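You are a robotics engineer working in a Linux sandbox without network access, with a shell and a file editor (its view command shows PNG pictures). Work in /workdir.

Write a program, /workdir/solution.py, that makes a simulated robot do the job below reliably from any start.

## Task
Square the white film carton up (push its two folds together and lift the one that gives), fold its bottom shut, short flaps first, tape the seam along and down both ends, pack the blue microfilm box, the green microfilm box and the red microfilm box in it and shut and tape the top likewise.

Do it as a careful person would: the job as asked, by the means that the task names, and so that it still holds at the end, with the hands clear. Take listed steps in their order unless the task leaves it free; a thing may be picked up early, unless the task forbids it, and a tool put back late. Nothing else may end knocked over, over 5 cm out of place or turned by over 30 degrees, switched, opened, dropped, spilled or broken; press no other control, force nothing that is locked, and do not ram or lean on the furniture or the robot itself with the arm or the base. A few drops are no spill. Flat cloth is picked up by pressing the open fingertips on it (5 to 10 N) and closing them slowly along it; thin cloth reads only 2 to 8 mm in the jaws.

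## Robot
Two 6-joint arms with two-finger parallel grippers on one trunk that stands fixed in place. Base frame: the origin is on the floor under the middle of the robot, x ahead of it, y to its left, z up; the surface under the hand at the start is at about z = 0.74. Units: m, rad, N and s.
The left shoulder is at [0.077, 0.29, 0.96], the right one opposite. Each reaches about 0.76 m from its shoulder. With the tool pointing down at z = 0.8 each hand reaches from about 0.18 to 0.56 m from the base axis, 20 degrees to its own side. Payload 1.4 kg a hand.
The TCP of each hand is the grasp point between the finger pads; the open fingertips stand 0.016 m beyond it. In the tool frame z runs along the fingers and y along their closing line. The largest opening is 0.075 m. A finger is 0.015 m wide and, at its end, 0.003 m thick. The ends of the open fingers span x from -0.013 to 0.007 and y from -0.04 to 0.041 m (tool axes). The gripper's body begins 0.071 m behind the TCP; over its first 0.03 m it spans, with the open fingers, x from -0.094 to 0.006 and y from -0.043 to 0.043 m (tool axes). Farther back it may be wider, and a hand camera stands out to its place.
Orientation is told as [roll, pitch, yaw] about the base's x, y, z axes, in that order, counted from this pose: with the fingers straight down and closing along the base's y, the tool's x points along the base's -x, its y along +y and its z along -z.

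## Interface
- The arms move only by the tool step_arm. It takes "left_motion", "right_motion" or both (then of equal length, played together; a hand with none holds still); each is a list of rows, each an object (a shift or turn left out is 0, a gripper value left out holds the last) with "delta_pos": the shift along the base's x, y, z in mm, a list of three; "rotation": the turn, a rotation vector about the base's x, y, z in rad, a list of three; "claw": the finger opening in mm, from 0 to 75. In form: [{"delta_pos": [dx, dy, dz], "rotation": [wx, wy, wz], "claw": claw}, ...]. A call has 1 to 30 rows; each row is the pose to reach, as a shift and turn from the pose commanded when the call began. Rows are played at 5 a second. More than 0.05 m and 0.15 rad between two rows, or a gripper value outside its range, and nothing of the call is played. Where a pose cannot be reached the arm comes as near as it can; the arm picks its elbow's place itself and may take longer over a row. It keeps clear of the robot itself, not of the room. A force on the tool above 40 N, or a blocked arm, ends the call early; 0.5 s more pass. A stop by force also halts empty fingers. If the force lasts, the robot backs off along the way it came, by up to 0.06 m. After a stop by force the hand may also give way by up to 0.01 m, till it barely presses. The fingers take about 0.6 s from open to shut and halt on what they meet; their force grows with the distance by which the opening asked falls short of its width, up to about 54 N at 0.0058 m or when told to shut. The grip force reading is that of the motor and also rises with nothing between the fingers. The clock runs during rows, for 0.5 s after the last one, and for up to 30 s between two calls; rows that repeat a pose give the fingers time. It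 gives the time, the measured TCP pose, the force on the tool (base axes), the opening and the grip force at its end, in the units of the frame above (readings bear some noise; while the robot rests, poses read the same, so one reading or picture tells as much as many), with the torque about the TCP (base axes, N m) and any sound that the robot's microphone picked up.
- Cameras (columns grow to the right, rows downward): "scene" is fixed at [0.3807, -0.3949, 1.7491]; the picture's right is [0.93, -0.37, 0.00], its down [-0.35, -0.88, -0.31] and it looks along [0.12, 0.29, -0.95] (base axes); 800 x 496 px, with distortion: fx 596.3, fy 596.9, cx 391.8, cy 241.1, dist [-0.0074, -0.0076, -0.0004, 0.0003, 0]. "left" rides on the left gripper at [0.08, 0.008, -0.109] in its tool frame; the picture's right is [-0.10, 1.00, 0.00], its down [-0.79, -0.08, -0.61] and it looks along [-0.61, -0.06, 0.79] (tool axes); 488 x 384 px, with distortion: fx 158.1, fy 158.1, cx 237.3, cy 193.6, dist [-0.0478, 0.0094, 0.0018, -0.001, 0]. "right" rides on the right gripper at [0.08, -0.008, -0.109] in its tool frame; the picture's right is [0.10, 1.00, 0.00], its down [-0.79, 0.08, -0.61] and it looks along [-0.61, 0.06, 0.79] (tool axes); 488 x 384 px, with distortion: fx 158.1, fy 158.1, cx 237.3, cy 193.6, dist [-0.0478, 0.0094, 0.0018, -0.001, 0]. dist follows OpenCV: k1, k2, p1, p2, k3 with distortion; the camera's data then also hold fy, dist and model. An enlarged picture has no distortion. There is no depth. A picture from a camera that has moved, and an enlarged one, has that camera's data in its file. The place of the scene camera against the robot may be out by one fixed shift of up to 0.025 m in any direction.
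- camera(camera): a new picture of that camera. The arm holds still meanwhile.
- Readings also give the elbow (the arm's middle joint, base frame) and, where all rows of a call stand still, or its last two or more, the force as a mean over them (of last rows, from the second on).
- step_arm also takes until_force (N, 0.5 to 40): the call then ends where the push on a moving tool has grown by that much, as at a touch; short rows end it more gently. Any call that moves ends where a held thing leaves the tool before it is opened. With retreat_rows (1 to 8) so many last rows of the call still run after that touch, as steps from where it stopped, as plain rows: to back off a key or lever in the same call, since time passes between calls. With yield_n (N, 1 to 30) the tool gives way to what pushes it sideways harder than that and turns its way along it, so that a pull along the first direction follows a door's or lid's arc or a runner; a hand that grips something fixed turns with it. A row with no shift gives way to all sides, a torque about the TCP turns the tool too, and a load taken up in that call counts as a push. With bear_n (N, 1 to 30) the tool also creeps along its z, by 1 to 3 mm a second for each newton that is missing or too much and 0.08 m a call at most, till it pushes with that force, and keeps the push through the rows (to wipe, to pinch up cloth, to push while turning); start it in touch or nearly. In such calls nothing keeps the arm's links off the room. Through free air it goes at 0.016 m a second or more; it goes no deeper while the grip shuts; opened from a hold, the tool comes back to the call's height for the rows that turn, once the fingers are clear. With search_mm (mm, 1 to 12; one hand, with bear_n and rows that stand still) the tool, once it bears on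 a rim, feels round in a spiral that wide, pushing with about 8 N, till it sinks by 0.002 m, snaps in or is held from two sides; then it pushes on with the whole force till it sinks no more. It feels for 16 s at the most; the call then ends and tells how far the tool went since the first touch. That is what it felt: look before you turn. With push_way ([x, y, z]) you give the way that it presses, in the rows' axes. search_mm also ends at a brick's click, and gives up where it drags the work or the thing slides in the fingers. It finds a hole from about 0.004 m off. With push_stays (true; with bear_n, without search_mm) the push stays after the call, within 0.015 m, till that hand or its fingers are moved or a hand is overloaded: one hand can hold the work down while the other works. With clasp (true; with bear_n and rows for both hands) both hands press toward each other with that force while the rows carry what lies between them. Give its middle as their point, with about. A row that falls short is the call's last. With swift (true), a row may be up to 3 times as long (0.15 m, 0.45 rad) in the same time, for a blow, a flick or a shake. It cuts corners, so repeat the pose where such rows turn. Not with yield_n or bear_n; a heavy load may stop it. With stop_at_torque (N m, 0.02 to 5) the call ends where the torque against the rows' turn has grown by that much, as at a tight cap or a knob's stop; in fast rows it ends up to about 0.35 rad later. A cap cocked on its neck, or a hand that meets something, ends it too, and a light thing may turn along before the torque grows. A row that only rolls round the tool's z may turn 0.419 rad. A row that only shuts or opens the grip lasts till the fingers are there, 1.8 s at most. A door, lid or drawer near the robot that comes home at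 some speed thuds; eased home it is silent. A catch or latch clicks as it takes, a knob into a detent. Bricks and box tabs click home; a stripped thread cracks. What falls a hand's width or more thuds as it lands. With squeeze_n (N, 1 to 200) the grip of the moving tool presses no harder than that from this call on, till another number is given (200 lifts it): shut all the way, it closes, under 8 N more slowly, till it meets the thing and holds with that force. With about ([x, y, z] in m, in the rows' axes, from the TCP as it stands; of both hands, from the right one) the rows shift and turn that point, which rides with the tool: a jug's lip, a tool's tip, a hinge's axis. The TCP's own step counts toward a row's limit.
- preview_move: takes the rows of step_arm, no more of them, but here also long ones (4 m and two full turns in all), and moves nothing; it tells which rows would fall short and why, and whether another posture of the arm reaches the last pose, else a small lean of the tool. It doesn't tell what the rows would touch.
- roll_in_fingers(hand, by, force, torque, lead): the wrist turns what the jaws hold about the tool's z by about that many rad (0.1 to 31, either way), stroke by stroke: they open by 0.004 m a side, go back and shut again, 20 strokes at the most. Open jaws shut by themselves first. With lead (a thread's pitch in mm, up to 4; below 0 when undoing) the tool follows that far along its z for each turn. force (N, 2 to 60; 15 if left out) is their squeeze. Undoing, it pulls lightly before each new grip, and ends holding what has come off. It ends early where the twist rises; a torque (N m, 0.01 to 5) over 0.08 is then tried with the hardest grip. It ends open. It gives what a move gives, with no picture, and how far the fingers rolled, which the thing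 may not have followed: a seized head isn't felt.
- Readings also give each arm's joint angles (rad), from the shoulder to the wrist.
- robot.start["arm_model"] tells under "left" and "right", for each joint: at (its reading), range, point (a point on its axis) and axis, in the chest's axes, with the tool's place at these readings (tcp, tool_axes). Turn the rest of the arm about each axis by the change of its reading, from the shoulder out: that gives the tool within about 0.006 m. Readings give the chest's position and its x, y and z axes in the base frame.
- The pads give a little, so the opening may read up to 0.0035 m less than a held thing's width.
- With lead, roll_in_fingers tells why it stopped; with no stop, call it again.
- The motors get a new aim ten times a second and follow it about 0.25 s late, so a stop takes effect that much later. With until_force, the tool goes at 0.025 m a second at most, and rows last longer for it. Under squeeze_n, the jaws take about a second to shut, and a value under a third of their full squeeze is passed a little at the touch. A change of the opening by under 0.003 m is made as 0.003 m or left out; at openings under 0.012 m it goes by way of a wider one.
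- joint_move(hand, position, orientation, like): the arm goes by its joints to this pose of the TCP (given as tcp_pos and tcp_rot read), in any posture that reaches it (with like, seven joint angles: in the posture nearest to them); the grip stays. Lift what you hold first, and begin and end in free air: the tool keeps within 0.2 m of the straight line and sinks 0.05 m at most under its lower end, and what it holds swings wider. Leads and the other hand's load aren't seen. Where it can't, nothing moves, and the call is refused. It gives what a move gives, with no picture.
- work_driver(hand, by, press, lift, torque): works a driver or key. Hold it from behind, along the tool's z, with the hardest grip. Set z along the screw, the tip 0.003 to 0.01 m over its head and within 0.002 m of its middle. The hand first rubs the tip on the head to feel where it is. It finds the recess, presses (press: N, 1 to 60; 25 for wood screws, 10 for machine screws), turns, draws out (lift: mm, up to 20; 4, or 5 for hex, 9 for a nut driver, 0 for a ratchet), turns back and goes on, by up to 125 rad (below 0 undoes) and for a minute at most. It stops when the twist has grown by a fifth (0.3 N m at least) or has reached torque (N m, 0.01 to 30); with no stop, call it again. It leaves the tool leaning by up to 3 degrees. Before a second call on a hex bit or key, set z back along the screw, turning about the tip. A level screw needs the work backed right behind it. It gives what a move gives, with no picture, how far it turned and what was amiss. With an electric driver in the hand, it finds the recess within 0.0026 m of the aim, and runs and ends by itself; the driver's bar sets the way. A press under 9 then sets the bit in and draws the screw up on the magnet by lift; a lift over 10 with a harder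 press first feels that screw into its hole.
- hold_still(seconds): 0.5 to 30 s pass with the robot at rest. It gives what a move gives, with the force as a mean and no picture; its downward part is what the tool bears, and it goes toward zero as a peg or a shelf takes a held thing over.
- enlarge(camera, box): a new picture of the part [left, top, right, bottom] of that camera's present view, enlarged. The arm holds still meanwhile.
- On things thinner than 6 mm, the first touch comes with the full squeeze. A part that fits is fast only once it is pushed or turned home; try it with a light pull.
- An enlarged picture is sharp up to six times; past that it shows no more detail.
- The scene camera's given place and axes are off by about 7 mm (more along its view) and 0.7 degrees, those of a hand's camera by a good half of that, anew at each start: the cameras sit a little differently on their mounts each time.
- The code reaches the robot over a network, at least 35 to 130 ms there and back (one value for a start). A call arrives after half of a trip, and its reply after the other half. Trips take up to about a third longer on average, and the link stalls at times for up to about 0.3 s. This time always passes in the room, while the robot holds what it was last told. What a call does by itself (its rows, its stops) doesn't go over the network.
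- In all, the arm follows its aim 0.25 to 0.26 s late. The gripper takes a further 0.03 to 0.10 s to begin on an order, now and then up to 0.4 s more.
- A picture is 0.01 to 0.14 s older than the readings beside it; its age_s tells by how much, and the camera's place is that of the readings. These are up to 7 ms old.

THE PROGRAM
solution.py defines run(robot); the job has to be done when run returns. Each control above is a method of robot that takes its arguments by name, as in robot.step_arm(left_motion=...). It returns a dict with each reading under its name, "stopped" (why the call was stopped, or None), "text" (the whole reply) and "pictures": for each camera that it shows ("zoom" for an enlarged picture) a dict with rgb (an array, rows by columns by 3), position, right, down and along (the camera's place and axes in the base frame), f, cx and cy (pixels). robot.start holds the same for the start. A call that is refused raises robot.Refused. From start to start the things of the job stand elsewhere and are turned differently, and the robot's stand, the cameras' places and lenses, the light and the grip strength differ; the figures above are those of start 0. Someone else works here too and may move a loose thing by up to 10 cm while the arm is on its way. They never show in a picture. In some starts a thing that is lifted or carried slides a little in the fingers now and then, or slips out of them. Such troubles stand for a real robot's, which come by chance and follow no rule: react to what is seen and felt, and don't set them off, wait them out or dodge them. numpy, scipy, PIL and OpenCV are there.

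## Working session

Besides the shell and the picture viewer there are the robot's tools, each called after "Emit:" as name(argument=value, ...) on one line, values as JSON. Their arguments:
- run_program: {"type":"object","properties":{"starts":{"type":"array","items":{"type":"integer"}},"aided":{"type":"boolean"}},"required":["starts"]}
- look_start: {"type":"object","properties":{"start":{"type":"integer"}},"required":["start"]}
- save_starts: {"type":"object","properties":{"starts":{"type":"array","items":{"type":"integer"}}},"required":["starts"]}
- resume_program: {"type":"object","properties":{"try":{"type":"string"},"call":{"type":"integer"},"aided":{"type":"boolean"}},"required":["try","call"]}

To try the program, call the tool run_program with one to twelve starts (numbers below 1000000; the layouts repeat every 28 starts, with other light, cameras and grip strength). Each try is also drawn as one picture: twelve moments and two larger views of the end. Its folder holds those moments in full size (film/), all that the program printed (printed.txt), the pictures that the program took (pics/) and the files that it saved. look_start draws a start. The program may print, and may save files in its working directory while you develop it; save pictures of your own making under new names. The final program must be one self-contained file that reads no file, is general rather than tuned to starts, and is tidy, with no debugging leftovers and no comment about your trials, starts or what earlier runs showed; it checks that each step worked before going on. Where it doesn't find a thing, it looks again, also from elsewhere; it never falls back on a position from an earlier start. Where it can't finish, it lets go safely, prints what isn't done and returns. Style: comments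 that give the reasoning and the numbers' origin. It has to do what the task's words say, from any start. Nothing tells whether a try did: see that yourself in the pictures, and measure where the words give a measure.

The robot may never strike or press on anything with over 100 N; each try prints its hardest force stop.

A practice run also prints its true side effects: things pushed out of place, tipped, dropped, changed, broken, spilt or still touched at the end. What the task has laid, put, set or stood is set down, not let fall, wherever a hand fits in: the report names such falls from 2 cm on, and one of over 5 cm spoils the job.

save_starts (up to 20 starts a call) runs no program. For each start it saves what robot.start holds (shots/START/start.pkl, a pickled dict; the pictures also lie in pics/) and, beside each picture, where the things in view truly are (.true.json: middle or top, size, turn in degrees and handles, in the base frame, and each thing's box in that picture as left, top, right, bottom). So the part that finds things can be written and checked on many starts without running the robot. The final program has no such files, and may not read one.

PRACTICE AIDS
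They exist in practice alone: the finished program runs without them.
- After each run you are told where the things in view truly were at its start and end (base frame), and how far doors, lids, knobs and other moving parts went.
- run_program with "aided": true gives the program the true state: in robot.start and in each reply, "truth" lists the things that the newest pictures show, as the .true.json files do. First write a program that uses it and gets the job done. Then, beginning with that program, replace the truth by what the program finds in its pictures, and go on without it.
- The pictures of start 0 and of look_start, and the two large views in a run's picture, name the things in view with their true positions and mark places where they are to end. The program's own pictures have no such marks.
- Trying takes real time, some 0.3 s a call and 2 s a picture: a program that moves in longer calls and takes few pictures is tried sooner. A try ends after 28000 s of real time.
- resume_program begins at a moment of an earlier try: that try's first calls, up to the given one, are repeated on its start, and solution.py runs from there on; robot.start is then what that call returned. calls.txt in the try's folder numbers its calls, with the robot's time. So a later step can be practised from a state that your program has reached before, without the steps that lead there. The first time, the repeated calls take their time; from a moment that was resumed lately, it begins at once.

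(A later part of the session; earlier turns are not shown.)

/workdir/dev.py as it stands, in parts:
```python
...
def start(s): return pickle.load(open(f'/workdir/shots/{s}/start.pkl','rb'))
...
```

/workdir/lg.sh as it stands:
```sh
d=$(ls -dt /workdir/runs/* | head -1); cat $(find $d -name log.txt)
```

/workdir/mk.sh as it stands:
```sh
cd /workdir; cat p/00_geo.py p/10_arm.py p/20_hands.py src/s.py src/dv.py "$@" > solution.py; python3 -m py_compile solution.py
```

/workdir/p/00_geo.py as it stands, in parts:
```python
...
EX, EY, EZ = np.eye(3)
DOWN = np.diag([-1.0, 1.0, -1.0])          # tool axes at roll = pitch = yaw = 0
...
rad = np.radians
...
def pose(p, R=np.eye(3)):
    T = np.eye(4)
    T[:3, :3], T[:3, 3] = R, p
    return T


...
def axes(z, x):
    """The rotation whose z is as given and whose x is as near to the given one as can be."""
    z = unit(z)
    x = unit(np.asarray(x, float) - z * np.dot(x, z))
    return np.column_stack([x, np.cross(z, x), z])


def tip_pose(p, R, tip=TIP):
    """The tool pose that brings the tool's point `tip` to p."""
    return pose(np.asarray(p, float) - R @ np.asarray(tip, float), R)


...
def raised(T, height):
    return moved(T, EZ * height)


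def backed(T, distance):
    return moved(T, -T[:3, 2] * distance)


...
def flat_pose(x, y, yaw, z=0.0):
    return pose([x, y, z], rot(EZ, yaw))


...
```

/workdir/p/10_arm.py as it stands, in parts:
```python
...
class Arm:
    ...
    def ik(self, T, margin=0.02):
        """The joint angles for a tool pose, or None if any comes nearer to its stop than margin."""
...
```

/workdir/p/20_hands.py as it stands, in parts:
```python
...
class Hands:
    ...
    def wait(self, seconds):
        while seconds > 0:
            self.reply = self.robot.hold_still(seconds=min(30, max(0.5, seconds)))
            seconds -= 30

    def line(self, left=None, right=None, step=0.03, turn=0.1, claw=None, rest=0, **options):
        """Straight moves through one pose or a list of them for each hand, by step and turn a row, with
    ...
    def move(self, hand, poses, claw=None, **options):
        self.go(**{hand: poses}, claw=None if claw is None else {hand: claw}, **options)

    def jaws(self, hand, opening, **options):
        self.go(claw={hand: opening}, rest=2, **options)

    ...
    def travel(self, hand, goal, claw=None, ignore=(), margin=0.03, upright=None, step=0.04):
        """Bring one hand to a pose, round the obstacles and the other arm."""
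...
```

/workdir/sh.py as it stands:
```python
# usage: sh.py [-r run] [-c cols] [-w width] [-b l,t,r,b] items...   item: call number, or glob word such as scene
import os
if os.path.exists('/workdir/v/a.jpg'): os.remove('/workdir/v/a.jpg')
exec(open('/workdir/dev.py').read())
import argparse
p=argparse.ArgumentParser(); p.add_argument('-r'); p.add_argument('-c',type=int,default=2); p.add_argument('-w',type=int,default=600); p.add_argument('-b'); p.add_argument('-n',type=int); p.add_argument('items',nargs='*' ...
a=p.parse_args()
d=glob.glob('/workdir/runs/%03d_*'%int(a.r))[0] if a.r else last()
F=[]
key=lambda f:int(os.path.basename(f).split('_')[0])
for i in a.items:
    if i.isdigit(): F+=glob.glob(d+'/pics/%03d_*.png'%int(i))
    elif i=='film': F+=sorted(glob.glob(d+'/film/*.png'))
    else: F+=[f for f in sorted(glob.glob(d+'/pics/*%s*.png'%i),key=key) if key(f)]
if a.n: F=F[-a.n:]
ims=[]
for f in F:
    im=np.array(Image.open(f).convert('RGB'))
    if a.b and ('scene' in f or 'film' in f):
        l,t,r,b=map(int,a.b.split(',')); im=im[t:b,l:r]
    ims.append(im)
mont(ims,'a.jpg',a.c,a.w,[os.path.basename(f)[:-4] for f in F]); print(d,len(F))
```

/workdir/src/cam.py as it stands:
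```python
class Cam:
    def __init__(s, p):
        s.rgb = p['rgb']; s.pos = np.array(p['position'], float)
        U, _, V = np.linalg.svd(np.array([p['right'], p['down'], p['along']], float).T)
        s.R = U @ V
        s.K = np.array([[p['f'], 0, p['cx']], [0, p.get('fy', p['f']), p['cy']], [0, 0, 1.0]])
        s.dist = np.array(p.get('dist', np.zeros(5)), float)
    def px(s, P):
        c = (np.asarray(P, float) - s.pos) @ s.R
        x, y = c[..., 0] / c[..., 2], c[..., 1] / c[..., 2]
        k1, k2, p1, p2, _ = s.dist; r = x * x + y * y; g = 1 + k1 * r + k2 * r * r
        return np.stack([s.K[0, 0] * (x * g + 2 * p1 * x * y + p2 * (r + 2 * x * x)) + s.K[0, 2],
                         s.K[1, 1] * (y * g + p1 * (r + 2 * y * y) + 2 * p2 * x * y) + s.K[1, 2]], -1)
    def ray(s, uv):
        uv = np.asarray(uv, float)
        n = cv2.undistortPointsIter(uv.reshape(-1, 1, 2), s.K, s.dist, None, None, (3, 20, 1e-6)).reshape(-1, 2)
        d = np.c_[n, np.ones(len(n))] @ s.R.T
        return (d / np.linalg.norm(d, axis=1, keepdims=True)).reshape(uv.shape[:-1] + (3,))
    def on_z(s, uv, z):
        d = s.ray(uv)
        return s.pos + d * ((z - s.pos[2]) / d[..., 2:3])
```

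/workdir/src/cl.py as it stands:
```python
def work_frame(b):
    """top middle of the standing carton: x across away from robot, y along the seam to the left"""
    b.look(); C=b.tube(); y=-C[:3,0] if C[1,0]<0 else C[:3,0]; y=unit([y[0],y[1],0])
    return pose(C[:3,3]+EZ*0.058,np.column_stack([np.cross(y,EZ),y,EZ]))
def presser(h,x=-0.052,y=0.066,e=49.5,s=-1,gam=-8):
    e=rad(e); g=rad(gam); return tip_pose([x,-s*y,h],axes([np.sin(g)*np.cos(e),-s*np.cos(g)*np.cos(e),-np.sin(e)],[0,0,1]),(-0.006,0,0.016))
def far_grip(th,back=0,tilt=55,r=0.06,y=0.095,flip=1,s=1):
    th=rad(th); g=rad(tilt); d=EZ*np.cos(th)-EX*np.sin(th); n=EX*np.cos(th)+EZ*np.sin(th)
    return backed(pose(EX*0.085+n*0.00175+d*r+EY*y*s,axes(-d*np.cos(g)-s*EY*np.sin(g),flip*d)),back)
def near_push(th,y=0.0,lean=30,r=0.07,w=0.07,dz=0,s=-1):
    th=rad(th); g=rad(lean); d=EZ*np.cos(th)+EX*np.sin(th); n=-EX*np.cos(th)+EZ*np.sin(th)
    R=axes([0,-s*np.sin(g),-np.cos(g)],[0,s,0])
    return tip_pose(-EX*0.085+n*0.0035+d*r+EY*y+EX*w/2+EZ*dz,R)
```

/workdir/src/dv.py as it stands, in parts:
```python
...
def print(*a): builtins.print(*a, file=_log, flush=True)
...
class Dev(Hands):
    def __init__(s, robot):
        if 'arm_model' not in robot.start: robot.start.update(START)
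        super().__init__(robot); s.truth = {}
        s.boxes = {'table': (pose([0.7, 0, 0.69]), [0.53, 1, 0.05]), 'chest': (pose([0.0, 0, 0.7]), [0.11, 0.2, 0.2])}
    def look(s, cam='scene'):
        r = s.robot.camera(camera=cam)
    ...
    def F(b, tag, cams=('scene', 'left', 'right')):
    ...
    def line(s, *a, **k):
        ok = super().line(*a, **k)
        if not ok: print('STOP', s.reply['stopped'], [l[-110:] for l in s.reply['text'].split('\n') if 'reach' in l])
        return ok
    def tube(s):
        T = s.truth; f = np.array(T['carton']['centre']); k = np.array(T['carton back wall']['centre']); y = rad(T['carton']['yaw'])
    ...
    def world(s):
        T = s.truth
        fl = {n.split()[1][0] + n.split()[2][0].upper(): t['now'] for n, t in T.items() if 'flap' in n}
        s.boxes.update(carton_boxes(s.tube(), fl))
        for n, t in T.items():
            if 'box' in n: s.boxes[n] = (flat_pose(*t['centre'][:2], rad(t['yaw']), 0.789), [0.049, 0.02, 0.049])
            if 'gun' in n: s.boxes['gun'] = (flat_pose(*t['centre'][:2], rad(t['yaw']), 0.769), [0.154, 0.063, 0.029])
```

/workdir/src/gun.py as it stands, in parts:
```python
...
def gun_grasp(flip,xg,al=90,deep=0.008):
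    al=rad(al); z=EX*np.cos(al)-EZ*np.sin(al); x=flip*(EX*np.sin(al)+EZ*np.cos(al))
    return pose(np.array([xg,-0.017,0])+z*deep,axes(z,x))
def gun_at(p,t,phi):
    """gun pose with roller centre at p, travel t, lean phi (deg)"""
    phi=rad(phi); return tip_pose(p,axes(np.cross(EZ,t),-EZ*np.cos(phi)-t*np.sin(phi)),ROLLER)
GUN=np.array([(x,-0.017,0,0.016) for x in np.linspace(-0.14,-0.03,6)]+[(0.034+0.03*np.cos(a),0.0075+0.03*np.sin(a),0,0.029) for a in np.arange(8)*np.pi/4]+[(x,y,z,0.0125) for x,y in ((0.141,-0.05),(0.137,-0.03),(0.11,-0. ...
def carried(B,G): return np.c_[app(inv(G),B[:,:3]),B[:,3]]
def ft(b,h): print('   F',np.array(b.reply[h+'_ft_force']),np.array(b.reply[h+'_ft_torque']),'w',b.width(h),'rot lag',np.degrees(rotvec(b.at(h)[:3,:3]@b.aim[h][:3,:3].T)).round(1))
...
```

Emit:
resume_program(try="026_start27", call=74, aided=true)

```text
start 27: the program ran to its end; ended at 154 s after 35 calls; force stops 0; side effects: film carton left bottom is still touched; film carton back bottom is still touched; film carton right bottom is still touched; picture: runs/034_start27/film.png
truly, at the start (base frame, m): white film carton middle [0.47, -0.134, 0.742], turned -98.0 degrees; blue microfilm box middle [0.436, 0.24, 0.789], turned 102.0 degrees; white film carton inside top [0.419, -0.126, 0.828], turned -98.0 degrees; green microfilm box middle [0.547, 0.079, 0.789], turned 19.0 degrees; red microfilm box middle [0.672, 0.229, 0.789], turned 69.0 degrees; white film carton left bottom flap middle [0.379, -0.085, 0.749], turned to 0.0 degrees (shut 90.0, open 0.0); white film carton front bottom flap middle [0.37, -0.12, 0.742], turned to 0.0 degrees (shut 90.0, open 0.0); white film carton back bottom flap middle [0.346, -0.288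, 0.752], turned to 0.0 degrees (shut 90.0, open 0.0); white film carton left wall middle [0.475, -0.099, 0.749], turned to 2.0 degrees (shut 90.0, open 0.0); white film carton back wall middle [0.447, -0.302, 0.752], turned to 178.0 degrees (shut 90.0, open 0.0); white film carton left top flap middle [0.572, -0.112, 0.749], turned to 0.0 degrees (shut 90.0, open 0.0); white film carton front top flap middle [0.571, -0.148, 0.742], turned to 0.0 degrees (shut 90.0, open 0.0); white film carton back top flap middle [0.547, -0.316, 0.752], turned to 0.0 degrees (shut 90.0, open 0.0)
truly, at the end (base frame, m): white film carton middle [0.321, -0.088, 0.884], turned -90.0 degrees; blue microfilm box middle [0.436, 0.24, 0.789], turned 102.0 degrees; green microfilm box middle [0.544, 0.102, 0.789], turned -2.0 degrees; red microfilm box middle [0.672, 0.229, 0.789], turned 69.0 degrees; white film carton left bottom flap middle [0.406, -0.013, 0.941], turned to 86.4 degrees (shut 90.0, open 0.0); white film carton front bottom flap middle [0.319, -0.088, 0.985], turned to -1.5 degrees (shut 90.0, open 0.0); white film carton left wall middle [0.409, 0.03, 0.884], turned to 87.7 degrees (shut 90.0, open 0.0); white film carton back bottom flap middle [0.46, -0.096, 0.968], turned to 53.2 degrees (shut 90.0, open 0.0); white film carton back wall middle [0.494, -0.096, 0.884], turned to 92.3 degrees (shut 90.0, open 0.0); white film carton right bottom flap middle [0.408, -0.171, 0.937], turned to 91.9 degrees (shut 90.0, open 0.0); white film carton left top flap middle [0.409, 0.03, 0.787], turned to -0.0 degrees (shut 90.0, open 0.0); white film carton front top flap middle [0.321, -0.088, 0.783], turned to 0.2 degrees (shut 90.0, open 0.0); white film carton right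 wall middle [0.406, -0.214, 0.884], turned to 87.7 degrees (shut 90.0, open 0.0); white film carton back top flap middle [0.493, -0.096, 0.783], turned to 1.3 degrees (shut 90.0, open 0.0)
truly, parts that move: white film carton left bottom flap turns from 90 (shut) to 0 (open) degrees: 0 at the start, 0 to 86.4 on the way, 86.4 at the end; white film carton front bottom flap turns from 90 (shut) to 0 (open) degrees: 0 at the start, -1.5 to 0 on the way, -1.5 at the end; white film carton back bottom flap turns from 90 (shut) to 0 (open) degrees: 0 at the start, -1.2 to 53.2 on the way, 53.2 at the end; white film carton left wall turns from 90 (shut) to 0 (open) degrees: 2 at the start, 2 to 87.9 on the way, 87.7 at the end; white film carton back wall turns from 90 (shut) to 0 (open) degrees: 178 at the start, 92.1 to 178 on the way, 92.3 at the end; white film carton left top flap turns from 90 (shut) to 0 (open) degrees: 0 at the start, 0 to 0 on the way, -0 at the end; white film carton front top flap turns from 90 (shut) to 0 (open) degrees: 0 at the start, 0 to 0.9 on the way, 0.2 at the end; white film carton back top flap turns from 90 (shut) to 0 (open) degrees: 0 at the start, 0 to 1.3 on the way, 1.3 at the end
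```

```bash
cd /workdir; sh lg.sh; python3 sh.py -c 4 -w 400 -b 250,80,650,400 scene; tail -3 $(ls -dt runs/* | head -1)/calls.txt
```

```text
start leb=56.3 lew=87.8 rib=56.6 C [0.32, -0.08, 0.884] y-91 t90 t=126.0 [0. 0. 0.] [0. 0. 0.]
[[ 1.     0.017  0.     0.407]
 [-0.017  1.     0.    -0.084]
 [ 0.     0.     1.     0.942]
 [ 0.     0.     0.     1.   ]]
above leb=56.3 lew=87.8 rib=56.6 C [0.32, -0.08, 0.884] y-91 t90 t=139.8 [-1. -1.  0.] [1. 1. 1.]
pressed leb=86.3 lew=87.7 rib=91.7 C [0.321, -0.088, 0.884] y-90 t90 t=142.5 [-1. -1.  0.] [2. 3. 8.]
gripped leb=86.3 lew=87.7 rib=91.8 C [0.321, -0.088, 0.884] y-90 t90 t=146.2 [-1.  1.  2.] [2. 3. 8.]
F 15 bab=12.9 leb=86.4 lew=87.7 rib=91.8 C [0.32, -0.088, 0.884] y-90 t90 t=148.1 [1. 0. 2.] [2. 3. 8.]
F 30 bab=27.6 leb=86.3 lew=87.8 rib=91.9 C [0.32, -0.088, 0.884] y-90 t90 t=150.0 [1. 1. 3.] [2. 3. 8.]
F 45 bab=43.1 leb=86.3 lew=87.9 rib=91.9 C [0.321, -0.088, 0.884] y-90 t90 t=152.0 [1. 0. 4.] [2. 3. 8.]
F 55 bab=53.2 leb=86.4 lew=87.7 rib=91.9 C [0.321, -0.088, 0.884] y-90 t90 t=153.3 [ 1. -1.  5.] [2. 3. 8.]
/workdir/runs/034_start27 9
107 153.4 s camera
108 153.4 s camera
109 153.5 s camera
```

View /workdir/v/a.jpg

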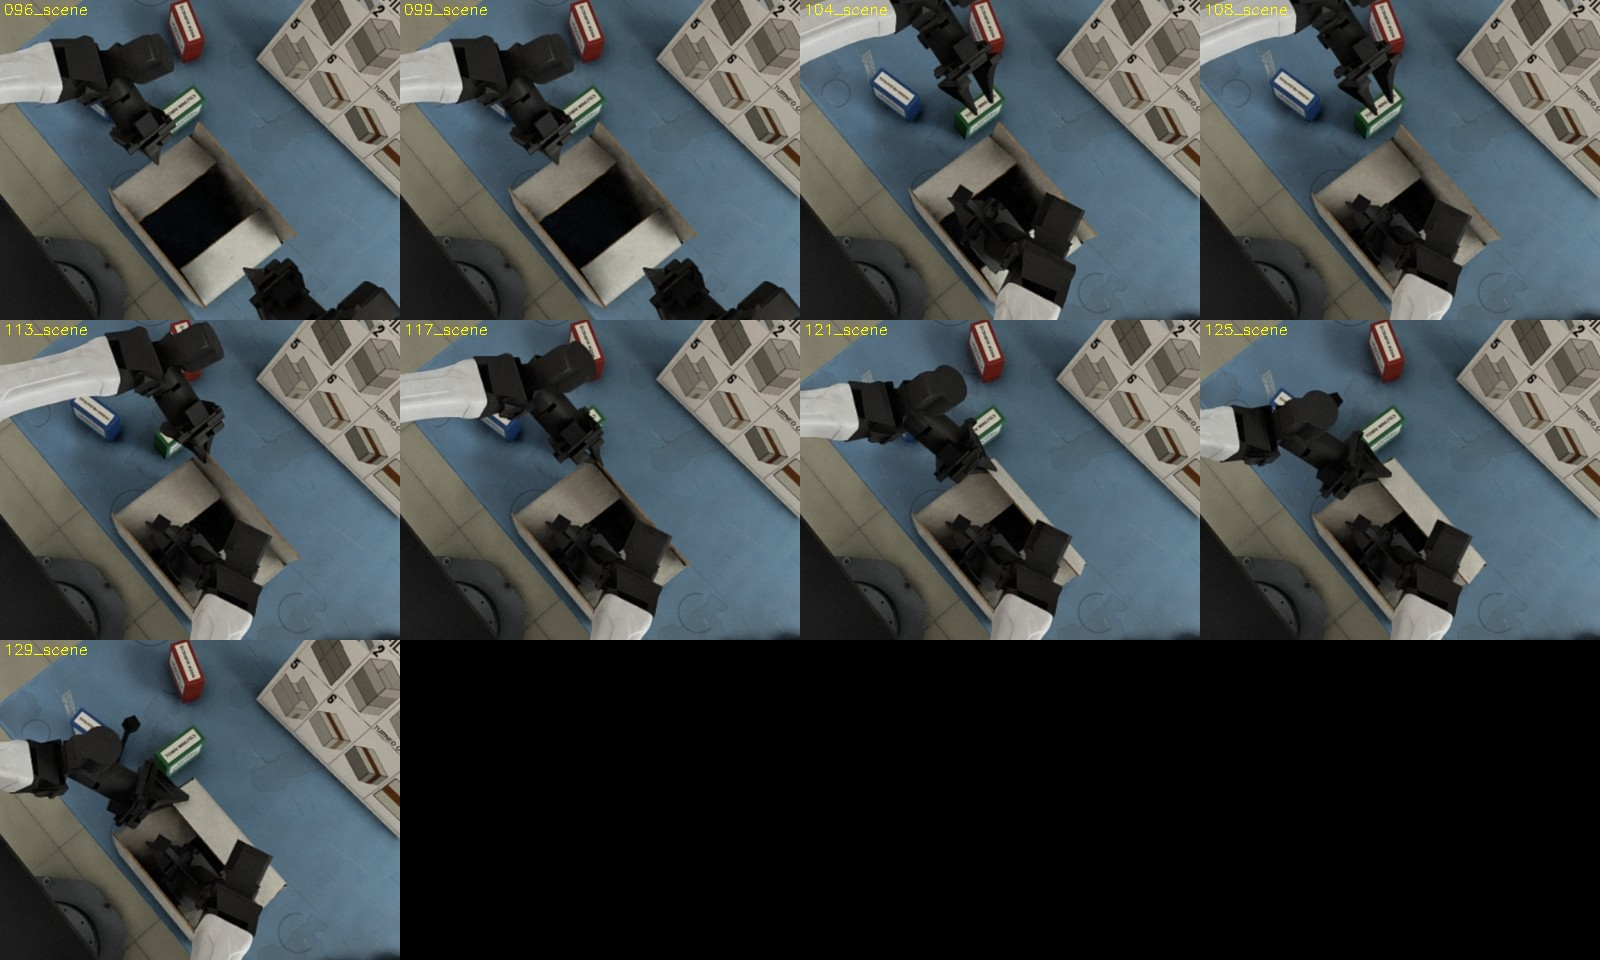

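```bash
cd /workdir; cat > e18.py <<'E'
def run(robot):
    b=Dev(robot); b.F('start'); b.world(); W=work_frame(b)
    FG=lambda th,bk=0: W@far_grip(th,bk,78,r=0.05,y=0.1,flip=-1)
    b.travel('left',FG(0,0.07),0.03,margin=0.02)
    b.travel('right',W@presser(0.075),0,margin=0.015)
    b.move('right',W@presser(-0.004),step=0.01,rest=2); b.F('pressed',('scene',)); W=work_frame(b)
    b.line(left=FG(0),step=0.01); b.jaws('left',0)
    b.line(left=[FG(t) for t in np.linspace(0,55,12)[1:]],turn=0.09); b.F('F 55',('scene',))
    b.move('right',W@presser(0.075),step=0.02); b.F('presser off'); b.world()
    b.travel('right',W@near_push(-15,0,r=0.075),0.07,margin=0.015)
    b.line(left=[FG(t) for t in (60,65,70,75)],turn=0.09); b.F('F 75')
    cur=-15
    for th in (10,30,50,75):
        b.line(right=[W@near_push(t,0,r=np.interp(t,[30,75],[0.072,0.055])) for t in np.linspace(cur,th,5)[1:]]); cur=th; b.F('N %d'%th)
    b.jaws('left',0.02); b.move('left',FG(72,0.06),step=0.01); b.F('left off')
    b.move('right',W@near_push(90,0,r=0.05,dz=-0.008),step=0.005); b.F('shut'); b.wait(15)
    b.move('right',W@near_push(90,0,r=0.05,dz=0.075),step=0.01); b.F('free'); b.wait(10); b.F('later')
E
sh mk.sh src/cam.py src/gun.py src/cl.py e18.py
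```

```text
(no output)
```

Emit:
resume_program(try="026_start27", call=74, aided=true)

```text
start 27: the program crashed; ended at 190 s after 51 calls; force stops 0; side effects: film carton back bottom is still touched; film carton front bottom is still touched; picture: runs/035_start27/film.png
truly, at the start (base frame, m): white film carton middle [0.47, -0.134, 0.742], turned -98.0 degrees; blue microfilm box middle [0.436, 0.24, 0.789], turned 102.0 degrees; white film carton inside top [0.419, -0.126, 0.828], turned -98.0 degrees; green microfilm box middle [0.547, 0.079, 0.789], turned 19.0 degrees; red microfilm box middle [0.672, 0.229, 0.789], turned 69.0 degrees; white film carton left bottom flap middle [0.379, -0.085, 0.749], turned to 0.0 degrees (shut 90.0, open 0.0); white film carton front bottom flap middle [0.37, -0.12, 0.742], turned to 0.0 degrees (shut 90.0, open 0.0); white film carton back bottom flap middle [0.346, -0.288, 0.752], turned to 0.0 degrees (shut 90.0, open 0.0); white film carton left wall middle [0.475, -0.099, 0.749], turned to 2.0 degrees (shut 90.0, open 0.0); white film carton back wall middle [0.447, -0.302, 0.752], turned to 178.0 degrees (shut 90.0, open 0.0); white film carton left top flap middle [0.572, -0.112, 0.749], turned to 0.0 degrees (shut 90.0, open 0.0); white film carton front top flap middle [0.571, -0.148, 0.742], turned to 0.0 degrees (shut 90.0, open 0.0); white film carton back top flap middle [0.547, -0.316, 0.752], turned to 0.0 degrees (shut 90.0, open 0.0)
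truly, at the end (base frame, m): white film carton middle [0.376, -0.093, 0.884], turned -62.0 degrees; blue microfilm box middle [0.436, 0.24, 0.789], turned 102.0 degrees; green microfilm box middle [0.544, 0.102, 0.789], turned -2.0 degrees; red microfilm box middle [0.672, 0.229, 0.789], turned 69.0 degrees; white film carton front bottom flap middle [0.377, -0.092, 0.985], turned to 1.5 degrees (shut 90.0, open 0.0); white film carton left bottom flap middle [0.416, 0.015, 0.941], turned to 86.6 degrees (shut 90.0, open 0.0); white film carton left wall middle [0.396, 0.053, 0.884], turned to 88.4 degrees (shut 90.0, open 0.0); white film carton right bottom flap middle [0.492, -0.123, 0.939], turned to 88.6 degrees (shut 90.0, open 0.0); white film carton back bottom flap middle [0.5, -0.032, 0.967], turned to 54.3 degrees (shut 90.0, open 0.0); white film carton back wall middle [0.531, -0.015, 0.884], turned to 91.6 degrees (shut 90.0, open 0.0); white film carton right wall middle [0.511, -0.162, 0.884], turned to 88.4 degrees (shut 90.0, open 0.0); white film carton left top flap middle [0.396, 0.053, 0.787], turned to -0.0 degrees (shut 90.0, open 0.0); white film carton front top flap middle [0.376, -0.093, 0.783], turned to 0.5 degrees (shut 90.0, open 0.0); white film carton back top flap middle [0.531, -0.015, 0.783], turned to 0.3 degrees (shut 90.0, open 0.0); white film carton right top flap middle [0.511, -0.162, 0.787], turned to 0.0 degrees (shut 90.0, open 0.0)
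truly, parts that move: white film carton left bottom flap turns from 90 (shut) to 0 (open) degrees: 0 at the start, 0 to 88.2 on the way, 86.6 at the end; white film carton front bottom flap turns from 90 (shut) to 0 (open) degrees: 0 at the start, -1.5 to 11.5 on the way, 1.5 at the end; white film carton back bottom flap turns from 90 (shut) to 0 (open) degrees: 0 at the start, -1.2 to 74.1 on the way, 54.3 at the end; white film carton left wall turns from 90 (shut) to 0 (open) degrees: 2 at the start, 2 to 88.4 on the way, 88.4 at the end; white film carton back wall turns from 90 (shut) to 0 (open) degrees: 178 at the start, 91.6 to 178 on the way, 91.6 at the end; white film carton left top flap turns from 90 (shut) to 0 (open) degrees: 0 at the start, 0 to 0 on the way, -0 at the end; white film carton front top flap turns from 90 (shut) to 0 (open) degrees: 0 at the start, -1.9 to 0.9 on the way, 0.5 at the end; white film carton back top flap turns from 90 (shut) to 0 (open) degrees: 0 at the start, 0 to 2.6 on the way, 0.3 at the end
Traceback (most recent call last):
  File "solution.py", line 483, in run
    b.move('right',W@near_push(90,0,r=0.05,dz=0.075),step=0.01); b.F('free'); b.wait(10); b.F('later')
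    ~~~~~~^^^^^^^^^^^^^^^^^^^^^^^^^^^^^^^^^^^^^^^^^^^^^^^^^^^^^
  File "solution.py", line 314, in move
    self.go(**{hand: poses}, claw=None if claw is None else {hand: claw}, **options)
    ~~~~~~~^^^^^^^^^^^^^^^^^^^^^^^^^^^^^^^^^^^^^^^^^^^^^^^^^^^^^^^^^^^^^^^^^^^^^^^^^
  File "solution.py", line 311, in go
    raise Failed("a move was cut short: " + (self.reply["stopped"] or "out of reach"))
<run_path>.Failed: a move was cut short: stopped in row 5 (right hand): the held thing left the tool; the commanded pose is now the measured one
```

```bash
cd /workdir; sh lg.sh; python3 sh.py -c 4 -w 400 -b 250,80,650,400 -n 12 scene; tail -3 $(ls -dt runs/* | head -1)/calls.txt
```

```text
start leb=56.3 lew=87.8 rib=56.6 C [0.32, -0.08, 0.884] y-91 t90 t=126.0 [0. 0. 0.] [0. 0. 0.]
pressed leb=86.0 lew=87.7 rib=91.6 C [0.32, -0.088, 0.884] y-90 t90 t=142.2 [-1. -1. -1.] [1. 3. 8.]
F 55 bab=52.6 leb=86.1 lew=87.7 rib=91.7 C [0.32, -0.089, 0.884] y-90 t90 t=148.6 [1. 1. 4.] [1. 3. 8.]
presser off bab=52.6 leb=85.8 lew=87.7 rib=91.4 C [0.32, -0.089, 0.884] y-90 t90 t=150.0 [1. 1. 4.] [ 1.  2. -1.]
F 75 bab=72.9 leb=88.1 lew=87.7 rib=89.3 C [0.318, -0.089, 0.884] y-91 t90 t=160.7 [-0. -1.  6.] [1. 1. 1.]
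N 10 bab=73.1 frb=3.3 leb=88.1 lew=87.7 rib=89.3 C [0.32, -0.09, 0.884] y-90 t90 t=162.3 [ 1. -0.  6.] [-5. -0. -2.]
N 30 bab=73.8 frb=9.3 leb=88.2 lew=87.7 rib=89.4 C [0.326, -0.091, 0.884] y-89 t90 t=163.8 [4. 1. 5.] [-15.  -1.   0.]
N 50 bab=73.9 frb=11.5 leb=88.2 lew=87.7 rib=89.4 C [0.33, -0.092, 0.884] y-88 t90 t=165.3 [6. 2. 5.] [-24.  -1.   2.]
N 75 bab=74.1 bat=2.6 frb=9.9 leb=88.2 lew=87.7 rib=89.4 C [0.336, -0.092, 0.884] y-87 t90 t=166.8 [9. 4. 5.] [-30.  -1.   3.]
left off bab=58.5 leb=86.9 lew=88.4 rib=88.8 C [0.376, -0.091, 0.884] y-62 t90 t=170.3 [ 1. -0.  9.] [-3.  1.  1.]
shut bab=58.3 leb=87.0 lew=88.4 rib=88.8 C [0.376, -0.091, 0.884] y-62 t90 t=172.0 [2. 0. 9.] [-0.  5. 13.]
STOP stopped in row 5 (right hand): the held thing left the tool; the commanded pose is now the measured one []
/workdir/runs/035_start27 12
123 172.2 s camera
124 187.7 s hold_still
125 189.6 s step_arm
```

View /workdir/v/a.jpg

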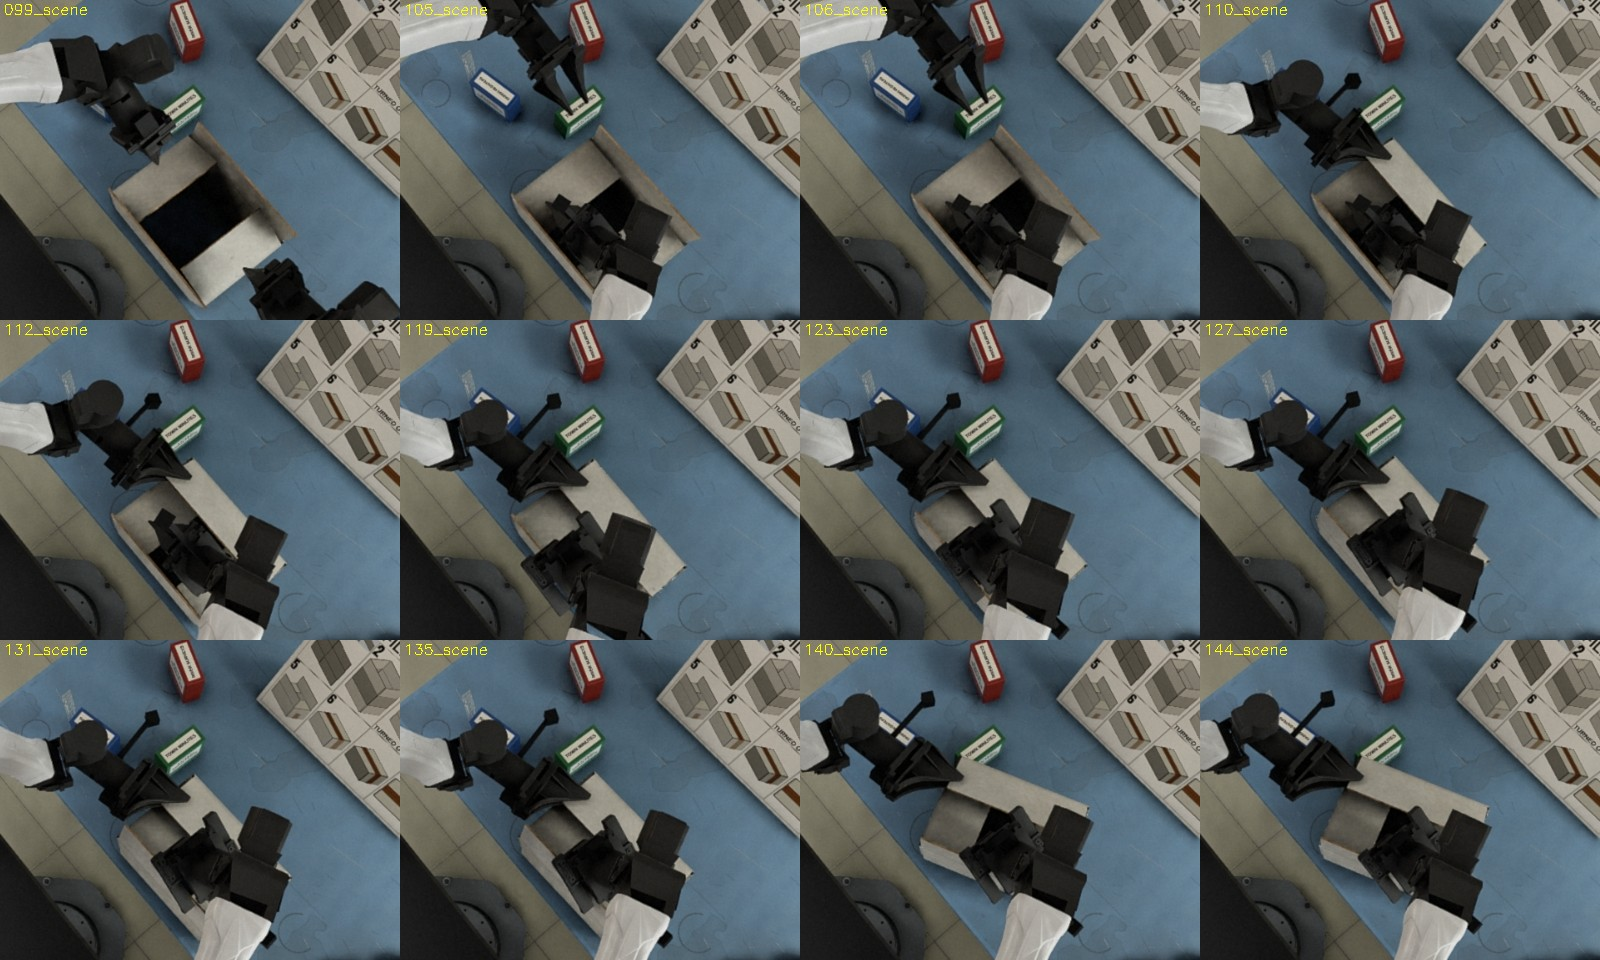

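```bash
cd /workdir; cat >> src/cl.py <<'E'
def flap_grip(side,th,back=0,tilt=55,r=0.05,y=0.1,flip=-1,s=1):
    """side +1 far, -1 near; s = end from which the hand comes"""
    th=rad(th); g=rad(tilt); d=EZ*np.cos(th)-side*EX*np.sin(th); n=side*EX*np.cos(th)+EZ*np.sin(th)
    z=-d*np.cos(g)-s*EY*np.sin(g)
    return backed(pose(side*EX*0.085+n*0.00175+d*r+EY*y*s,axes(z,flip*(d*np.sin(g)-s*EY*np.cos(g)))),back)
E
cat > /tmp/t.py <<'E'
exec(open('/workdir/dev.py').read()); exec(open('/workdir/src/cl.py').read())
for h,s in (('left',1),('right',-1)):
 for side in (1,-1):
  for flip in (1,-1):
   for tilt in (45,60,70,80,90,100):
    out=''
    for x in (0.36,0.42,0.48,0.54):
      out+=' '
      for y in (-0.24,-0.16,-0.08,0,0.08,0.16):
        m=99
        for z in (0.941,0.86):
            W=flat_pose(x,y,0,z); k=-1
            if A[h].ik(W@flap_grip(side,0,0.05,tilt,flip=flip,s=s),0.05) is not None:
              for th in range(0,91,10):
                if A[h].ik(W@flap_grip(side,th,0,tilt,flip=flip,s=s),0.05) is None: break
                k=th//10
            m=min(m,k)
        out+='.' if m<0 else str(m)
    if any(c in out for c in '6789'): print(h,side,flip,tilt,out)
E
python3 /tmp/t.py
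```

```text
left 1 1 45  ...77. ..87.. ...... ......
left 1 1 60  ...7.. ...8.. ..9... ......
left 1 1 70  ...7.. ...8.. ...... ......
left 1 1 80  ...7.. ...9.. ...... ......
left 1 -1 45  .877.. ...... ...... ......
left 1 -1 60  8776.. .877.. ...... ......
left 1 -1 70  8766.. 9877.. .98... ......
left 1 -1 80  8766.. 9877.. 999... ......
left 1 -1 90  964... 997... 999... .99...
left 1 -1 100  ...... 9..... 9..... ......
left -1 1 70  ...6.. ...5.. ...4.. ...3..
left -1 -1 60  9864.. 9753.. 3442.. 1221..
left -1 -1 70  9975.. 9974.. 9863.. 3442..
left -1 -1 80  9886.. 9996.. 9995.. 9974..
left -1 -1 90  9..... 99.... 999... 999...
right 1 1 45  ..77.. ...78. ...... ......
right 1 1 60  ...7.. ...8.. ....9. ......
right 1 1 70  ...7.. ...8.. ...... ......
right 1 1 80  ...7.. ...9.. ...... ......
right 1 -1 45  ...778 ...... ...... ......
right 1 -1 60  ...677 ...778 ...... ......
right 1 -1 70  ...667 ...778 ....89 ......
right 1 -1 80  ...667 ...778 ....99 ......
right 1 -1 90  ....46 ....79 ....99 ....99
right -1 1 70  ...6.. ...5.. ...4.. ...3..
right -1 -1 60  ...468 ...357 ...244 ...122
right -1 -1 70  ...579 ...479 ...368 ...245
right -1 -1 80  ...688 ...699 ...599 ...479
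right -1 -1 90  ...... .....9 ....99 ....99
```

```bash
cd /workdir; cat >> src/cl.py <<'E'
def holder(h,y=0.09,lean=45,x=0.0,s=1,sg=1):
    g=rad(lean); return tip_pose([x,y,h],axes([0,-s*np.sin(g),-np.cos(g)],[0,sg*s,0]))
E
cat > e18.py <<'E'
def run(robot):
    b=Dev(robot); b.F('start'); b.world(); W=work_frame(b)
    FG=lambda th,bk=0,side=1: W@flap_grip(side,th,bk,80)
    b.travel('left',FG(0,0.07),0.03,margin=0.02)
    b.travel('right',W@presser(0.075),0,margin=0.015)
    b.move('right',W@presser(-0.004),step=0.01,rest=2); W=work_frame(b)
    b.line(left=FG(0),step=0.01); b.jaws('left',0)
    b.line(left=[FG(t) for t in np.linspace(0,55,12)[1:]],turn=0.09)
    b.move('right',W@presser(0.075),step=0.02); b.world()
    b.travel('right',pose([0.3,-0.45,1.0],DOWN),0.06,margin=0.015)
    W=flat_pose(0.44,-0.16,0,W[2,3]); b.line(left=FG(55),step=0.01)
    b.line(left=[FG(t) for t in (60,65,70,75,80)],turn=0.09); b.F('F 80'); b.wait(8)
    b.line(left=[FG(t) for t in (75,70,65,60,55)],turn=0.09)
    b.jaws('left',0.02); b.line(left=FG(52,0.06),step=0.015); b.F('F free'); b.world(); W=work_frame(b)
    b.travel('left',FG(0,0.06,-1),0.03,margin=0.015); b.line(left=FG(0,0,-1),step=0.01); b.jaws('left',0)
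    b.line(left=[FG(t,0,-1) for t in np.linspace(0,80,17)[1:]],turn=0.09); b.F('N 80'); b.wait(8)
    b.line(left=[FG(t,0,-1) for t in (75,70,65,60,55)],turn=0.09)
    b.jaws('left',0.02); b.line(left=FG(52,0.06,-1),step=0.015); b.F('N free'); b.world(); W=work_frame(b)
    b.travel('left',W@holder(0.07),0.065,margin=0.015); b.F('above')
    b.move('left',W@holder(-0.012),step=0.008); b.F('shut')
E
sh mk.sh src/cam.py src/gun.py src/cl.py e18.py; cat > /tmp/t.py <<'E'
exec(open('/workdir/dev.py').read()); exec(open('/workdir/src/cl.py').read())
def show(n,h,Ts): print(n,*[None if q is None else np.degrees(q).round().astype(int) for q in [A[h].ik(W@T) for T in Ts]])
for z in (0.941,0.86):
  W=flat_pose(0.44,-0.16,0,z)
  for sg in (1,-1):
    for l in (30,45,60): show('hold %d %d'%(sg,l),'left',[holder(h,lean=l,sg=sg) for h in (0.07,-0.012)])
E
python3 /tmp/t.py
```

```text
hold 1 30 None [ 40  50  43  67  67 -46]
hold 1 45 [ 36  40  48  63  55 -45] [ 36  37  71  42  55 -45]
hold 1 60 [ 32  28  75  34  42 -39] [ 32  31  90  17  42 -39]
hold -1 30 None None
hold -1 45 None None
hold -1 60 None None
hold 1 30 [ 40  50  43  67  67 -46] [ 40  49  63  48  67 -46]
hold 1 45 [ 36  37  71  42  55 -45] [ 36  41  83  26  55 -45]
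hold 1 60 [ 32  31  90  17  42 -39] [ 32  38  98   2  42 -39]
hold -1 30 None None
hold -1 45 None None
hold -1 60 None None
```

Emit:
resume_program(try="026_start27", call=74, aided=true)

```text
start 27: the program ran to its end; ended at 205 s after 50 calls; force stops 0; side effects: film carton is still touched; film carton left bottom is still touched; film carton front bottom is still touched; picture: runs/036_start27/film.png
truly, at the start (base frame, m): white film carton middle [0.47, -0.134, 0.742], turned -98.0 degrees; blue microfilm box middle [0.436, 0.24, 0.789], turned 102.0 degrees; white film carton inside top [0.419, -0.126, 0.828], turned -98.0 degrees; green microfilm box middle [0.547, 0.079, 0.789], turned 19.0 degrees; red microfilm box middle [0.672, 0.229, 0.789], turned 69.0 degrees; white film carton left bottom flap middle [0.379, -0.085, 0.749], turned to 0.0 degrees (shut 90.0, open 0.0); white film carton front bottom flap middle [0.37, -0.12, 0.742], turned to 0.0 degrees (shut 90.0, open 0.0); white film carton back bottom flap middle [0.346, -0.288, 0.752], turned to 0.0 degrees (shut 90.0, open 0.0); white film carton left wall middle [0.475, -0.099, 0.749], turned to 2.0 degrees (shut 90.0, open 0.0); white film carton back wall middle [0.447, -0.302, 0.752], turned to 178.0 degrees (shut 90.0, open 0.0); white film carton left top flap middle [0.572, -0.112, 0.749], turned to 0.0 degrees (shut 90.0, open 0.0); white film carton front top flap middle [0.571, -0.148, 0.742], turned to 0.0 degrees (shut 90.0, open 0.0); white film carton back top flap middle [0.547, -0.316, 0.752], turned to 0.0 degrees (shut 90.0, open 0.0)
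truly, at the end (base frame, m): white film carton middle [0.4, -0.147, 0.884], turned -97.0 degrees; blue microfilm box middle [0.436, 0.24, 0.789], turned 102.0 degrees; white film carton inside top [0.487, -0.157, 0.936], turned -97.0 degrees; green microfilm box middle [0.544, 0.102, 0.789], turned -2.0 degrees; red microfilm box middle [0.672, 0.229, 0.789], turned 69.0 degrees; white film carton left bottom flap middle [0.496, -0.079, 0.939], turned to 89.0 degrees (shut 90.0, open 0.0); white film carton front bottom flap middle [0.429, -0.15, 0.974], turned to 42.5 degrees (shut 90.0, open 0.0); white film carton left wall middle [0.501, -0.036, 0.884], turned to 89.7 degrees (shut 90.0, open 0.0); white film carton back bottom flap middle [0.546, -0.165, 0.976], turned to 38.1 degrees (shut 90.0, open 0.0); white film carton right bottom flap middle [0.477, -0.236, 0.941], turned to 86.5 degrees (shut 90.0, open 0.0); white film carton left top flap middle [0.501, -0.036, 0.786], turned to -0.0 degrees (shut 90.0, open 0.0); white film carton back wall middle [0.573, -0.168, 0.884], turned to 90.3 degrees (shut 90.0, open 0.0); white film carton front top flap middle [0.398, -0.147, 0.783], turned to -2.9 degrees (shut 90.0, open 0.0); white film carton right wall middle [0.472, -0.278, 0.884], turned to 89.7 degrees (shut 90.0, open 0.0); white film carton back top flap middle [0.571, -0.168, 0.783], turned to 2.9 degrees (shut 90.0, open 0.0); white film carton right top flap middle [0.472, -0.278, 0.787], turned to 0.0 degrees (shut 90.0, open 0.0)
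truly, parts that move: white film carton left bottom flap turns from 90 (shut) to 0 (open) degrees: 0 at the start, 0 to 89 on the way, 89 at the end; white film carton front bottom flap turns from 90 (shut) to 0 (open) degrees: 0 at the start, -1.5 to 74.9 on the way, 42.5 at the end; white film carton back bottom flap turns from 90 (shut) to 0 (open) degrees: 0 at the start, -1.2 to 78.9 on the way, 38.1 at the end; white film carton left wall turns from 90 (shut) to 0 (open) degrees: 2 at the start, 2 to 89.7 on the way, 89.7 at the end; white film carton back wall turns from 90 (shut) to 0 (open) degrees: 178 at the start, 90.3 to 178 on the way, 90.3 at the end; white film carton left top flap turns from 90 (shut) to 0 (open) degrees: 0 at the start, 0 to 0 on the way, -0 at the end; white film carton front top flap turns from 90 (shut) to 0 (open) degrees: 0 at the start, -2.9 to 1.2 on the way, -2.9 at the end; white film carton back top flap turns from 90 (shut) to 0 (open) degrees: 0 at the start, 0 to 4.4 on the way, 2.9 at the end
```

```bash
cd /workdir; sh lg.sh; python3 sh.py -c 4 -w 400 -b 280,100,680,420 -n 8 scene; tail -3 $(ls -dt runs/* | head -1)/calls.txt
```

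```text
start leb=56.3 lew=87.8 rib=56.6 C [0.32, -0.08, 0.884] y-91 t90 t=126.0 [0. 0. 0.] [0. 0. 0.]
F 80 bab=78.8 leb=88.7 lew=87.7 rib=89.5 gun [0.475, -0.505, 0.769] y15 t0 C [0.347, -0.157, 0.884] y-92 t90 t=159.7 [-1. -1.  6.] [ 1. -1. -1.]
F free bab=43.6 leb=84.5 lew=87.8 rib=88.7 C [0.349, -0.157, 0.884] y-89 t90 t=173.3 [ 0. -1.  1.] [ 1. -0. -0.]
N 80 bab=37.0 bat=4.1 frb=74.9 leb=89.0 lew=89.3 rib=88.7 C [0.361, -0.161, 0.89] y-88 t91 t=183.0 [-0.  1.  8.] [ 1. -0. -0.]
N free bab=37.0 frb=42.2 leb=86.9 lew=89.7 rib=86.4 gun [0.475, -0.505, 0.769] y15 t0 C [0.361, -0.152, 0.884] y-89 t90 t=196.2 [-1. -1. -1.] [ 1. -0. -0.]
above bab=37.0 frb=42.2 leb=86.9 lew=89.7 rib=86.4 gun [0.475, -0.505, 0.769] y15 t0 C [0.361, -0.152, 0.884] y-89 t90 t=201.8 [-2.  1.  5.] [ 1. -0. -0.]
shut bab=38.1 bat=2.9 frb=42.5 frt=-2.9 leb=89.0 lew=89.7 rib=86.5 C [0.4, -0.147, 0.884] y-97 t90 t=204.7 [ -2. -13.  19.] [ 1. -0. -0.]
/workdir/runs/036_start27 8
122 204.7 s camera
123 204.8 s camera
124 204.8 s camera
```

View /workdir/v/a.jpg

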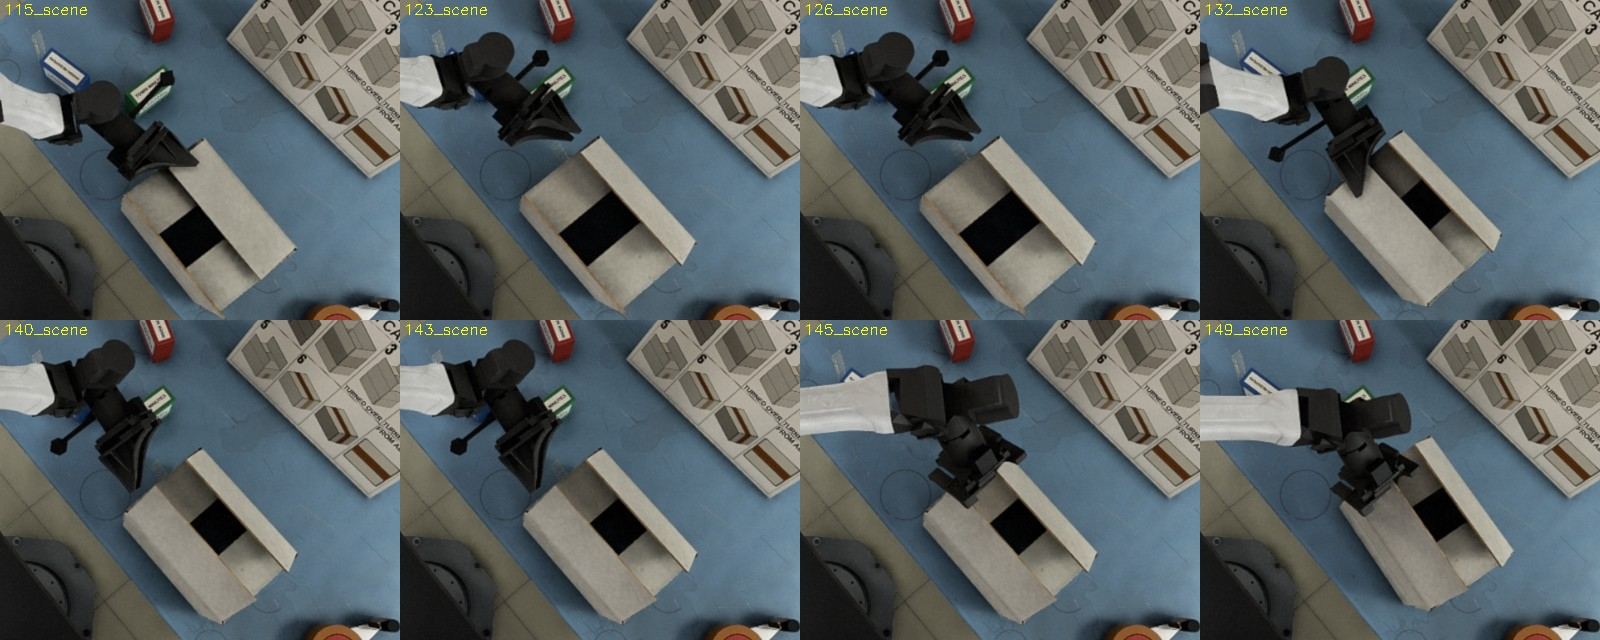

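```bash
cd /workdir; tail -14 runs/036_start27/calls.txt; cat > e19.py <<'E'
def run(robot):
    b=Dev(robot); b.F('start'); b.world(); W=work_frame(b)
    b.move('left',W@holder(0.07,x=0.007),0.075,rest=2)
    b.move('left',W@holder(0.04,x=0.006),step=0.008); b.F('half')
    b.move('left',W@holder(-0.014,x=0.002),step=0.008); b.F('shut'); b.world(); h='right'
    def gun_pose(): t=b.truth['red tape gun']; return flat_pose(*t['centre'][:2],rad(t['yaw']),0.769)
    T=gun_pose(); G=gun_grasp(-1,-0.085)
    b.travel(h,raised(T@G,0.07),0.06); b.move(h,T@G,step=0.01); b.jaws(h,0)
    b.move(h,raised(T@G,0.04),step=0.01)
    T2=flat_pose(0.42,-0.6,rad(50),0.769)
    b.move(h,raised(T2@G,0.04)); b.move(h,T2@G,step=0.008); b.jaws(h,0.06); b.move(h,raised(T2@G,0.09)); b.F('put'); b.world()
    T=gun_pose(); G=gun_grasp(1,-0.05)
    b.travel(h,raised(T@G,0.07),0.06); b.move(h,T@G,step=0.01); b.jaws(h,0)
    b.move(h,raised(T@G,0.1),step=0.015,rest=3)
    del b.boxes['gun']; b.load[h]=carried(GUN,G); W=work_frame(b); print(W)
    b.travel(h,W@gun_at(np.array([0,-0.18,-0.03]),EY,-15)@G); b.F('upright'); ft(b,h)
E
sh mk.sh src/cam.py src/gun.py src/cl.py e19.py
```

```text
111 194.7 s step_arm
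112 196.2 s step_arm
113 196.3 s camera
114 196.6 s camera
115 196.6 s camera
116 196.7 s camera
117 201.8 s step_arm
118 201.8 s camera
119 201.9 s camera
120 201.9 s camera
121 204.7 s step_arm
122 204.7 s camera
123 204.8 s camera
124 204.8 s camera
```

```bash
cd /workdir; python3 - <<'E'
s=open('src/dv.py').read()
s=s.replace("""        super().__init__(robot); s.truth = {}
""","""        super().__init__(robot); s.truth = {}
        if robot.start['time_s'] > 0 and AIM: s.aim = {h: np.array(T) for h, T in AIM.items()}
""")
s=s.replace("""        ok = super().line(*a, **k)
""","""        ok = super().line(*a, **k)
        open('aims.txt', 'a').write(repr((s.reply['time_s'], {h: T.tolist() for h, T in s.aim.items()})) + '\\n')
""")
open('src/dv.py','w').write(s)
E
cat > res.py <<'E'
# usage: res.py run call  -> src/res.py with the aims at that call
import sys,glob,os
aim={}
if len(sys.argv)>1:
    d=glob.glob('/workdir/runs/%03d_*'%int(sys.argv[1]))[0]
    t=float([l for l in open(d+'/calls.txt') if l.split()[0]==sys.argv[2]][0].split()[1])
    s=open(d+'/solution.py').read()
    if '\nAIM = ' in s: aim=eval(s.split('\nAIM = ')[1].split('\n')[0])
    if os.path.exists(d+'/aims.txt'):
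        for l in open(d+'/aims.txt'):
            tt,a=eval(l)
            if tt<=t+0.06: aim=a
open('/workdir/src/res.py','w').write('\nAIM = %r\n'%aim)
E
python3 res.py; sed -i 's#src/s.py src/dv.py#src/s.py src/res.py src/dv.py#' mk.sh
sed -i "s/b.world(); W=work_frame(b)$/b.world(); W=work_frame(b); b.aim['left']=W@holder(0.07)/" e19.py; head -3 e19.py; sh mk.sh src/cam.py src/gun.py src/cl.py e19.py
```

```text
def run(robot):
    b=Dev(robot); b.F('start'); b.world(); W=work_frame(b); b.aim['left']=W@holder(0.07)
    b.move('left',W@holder(0.07,x=0.007),0.075,rest=2)
```

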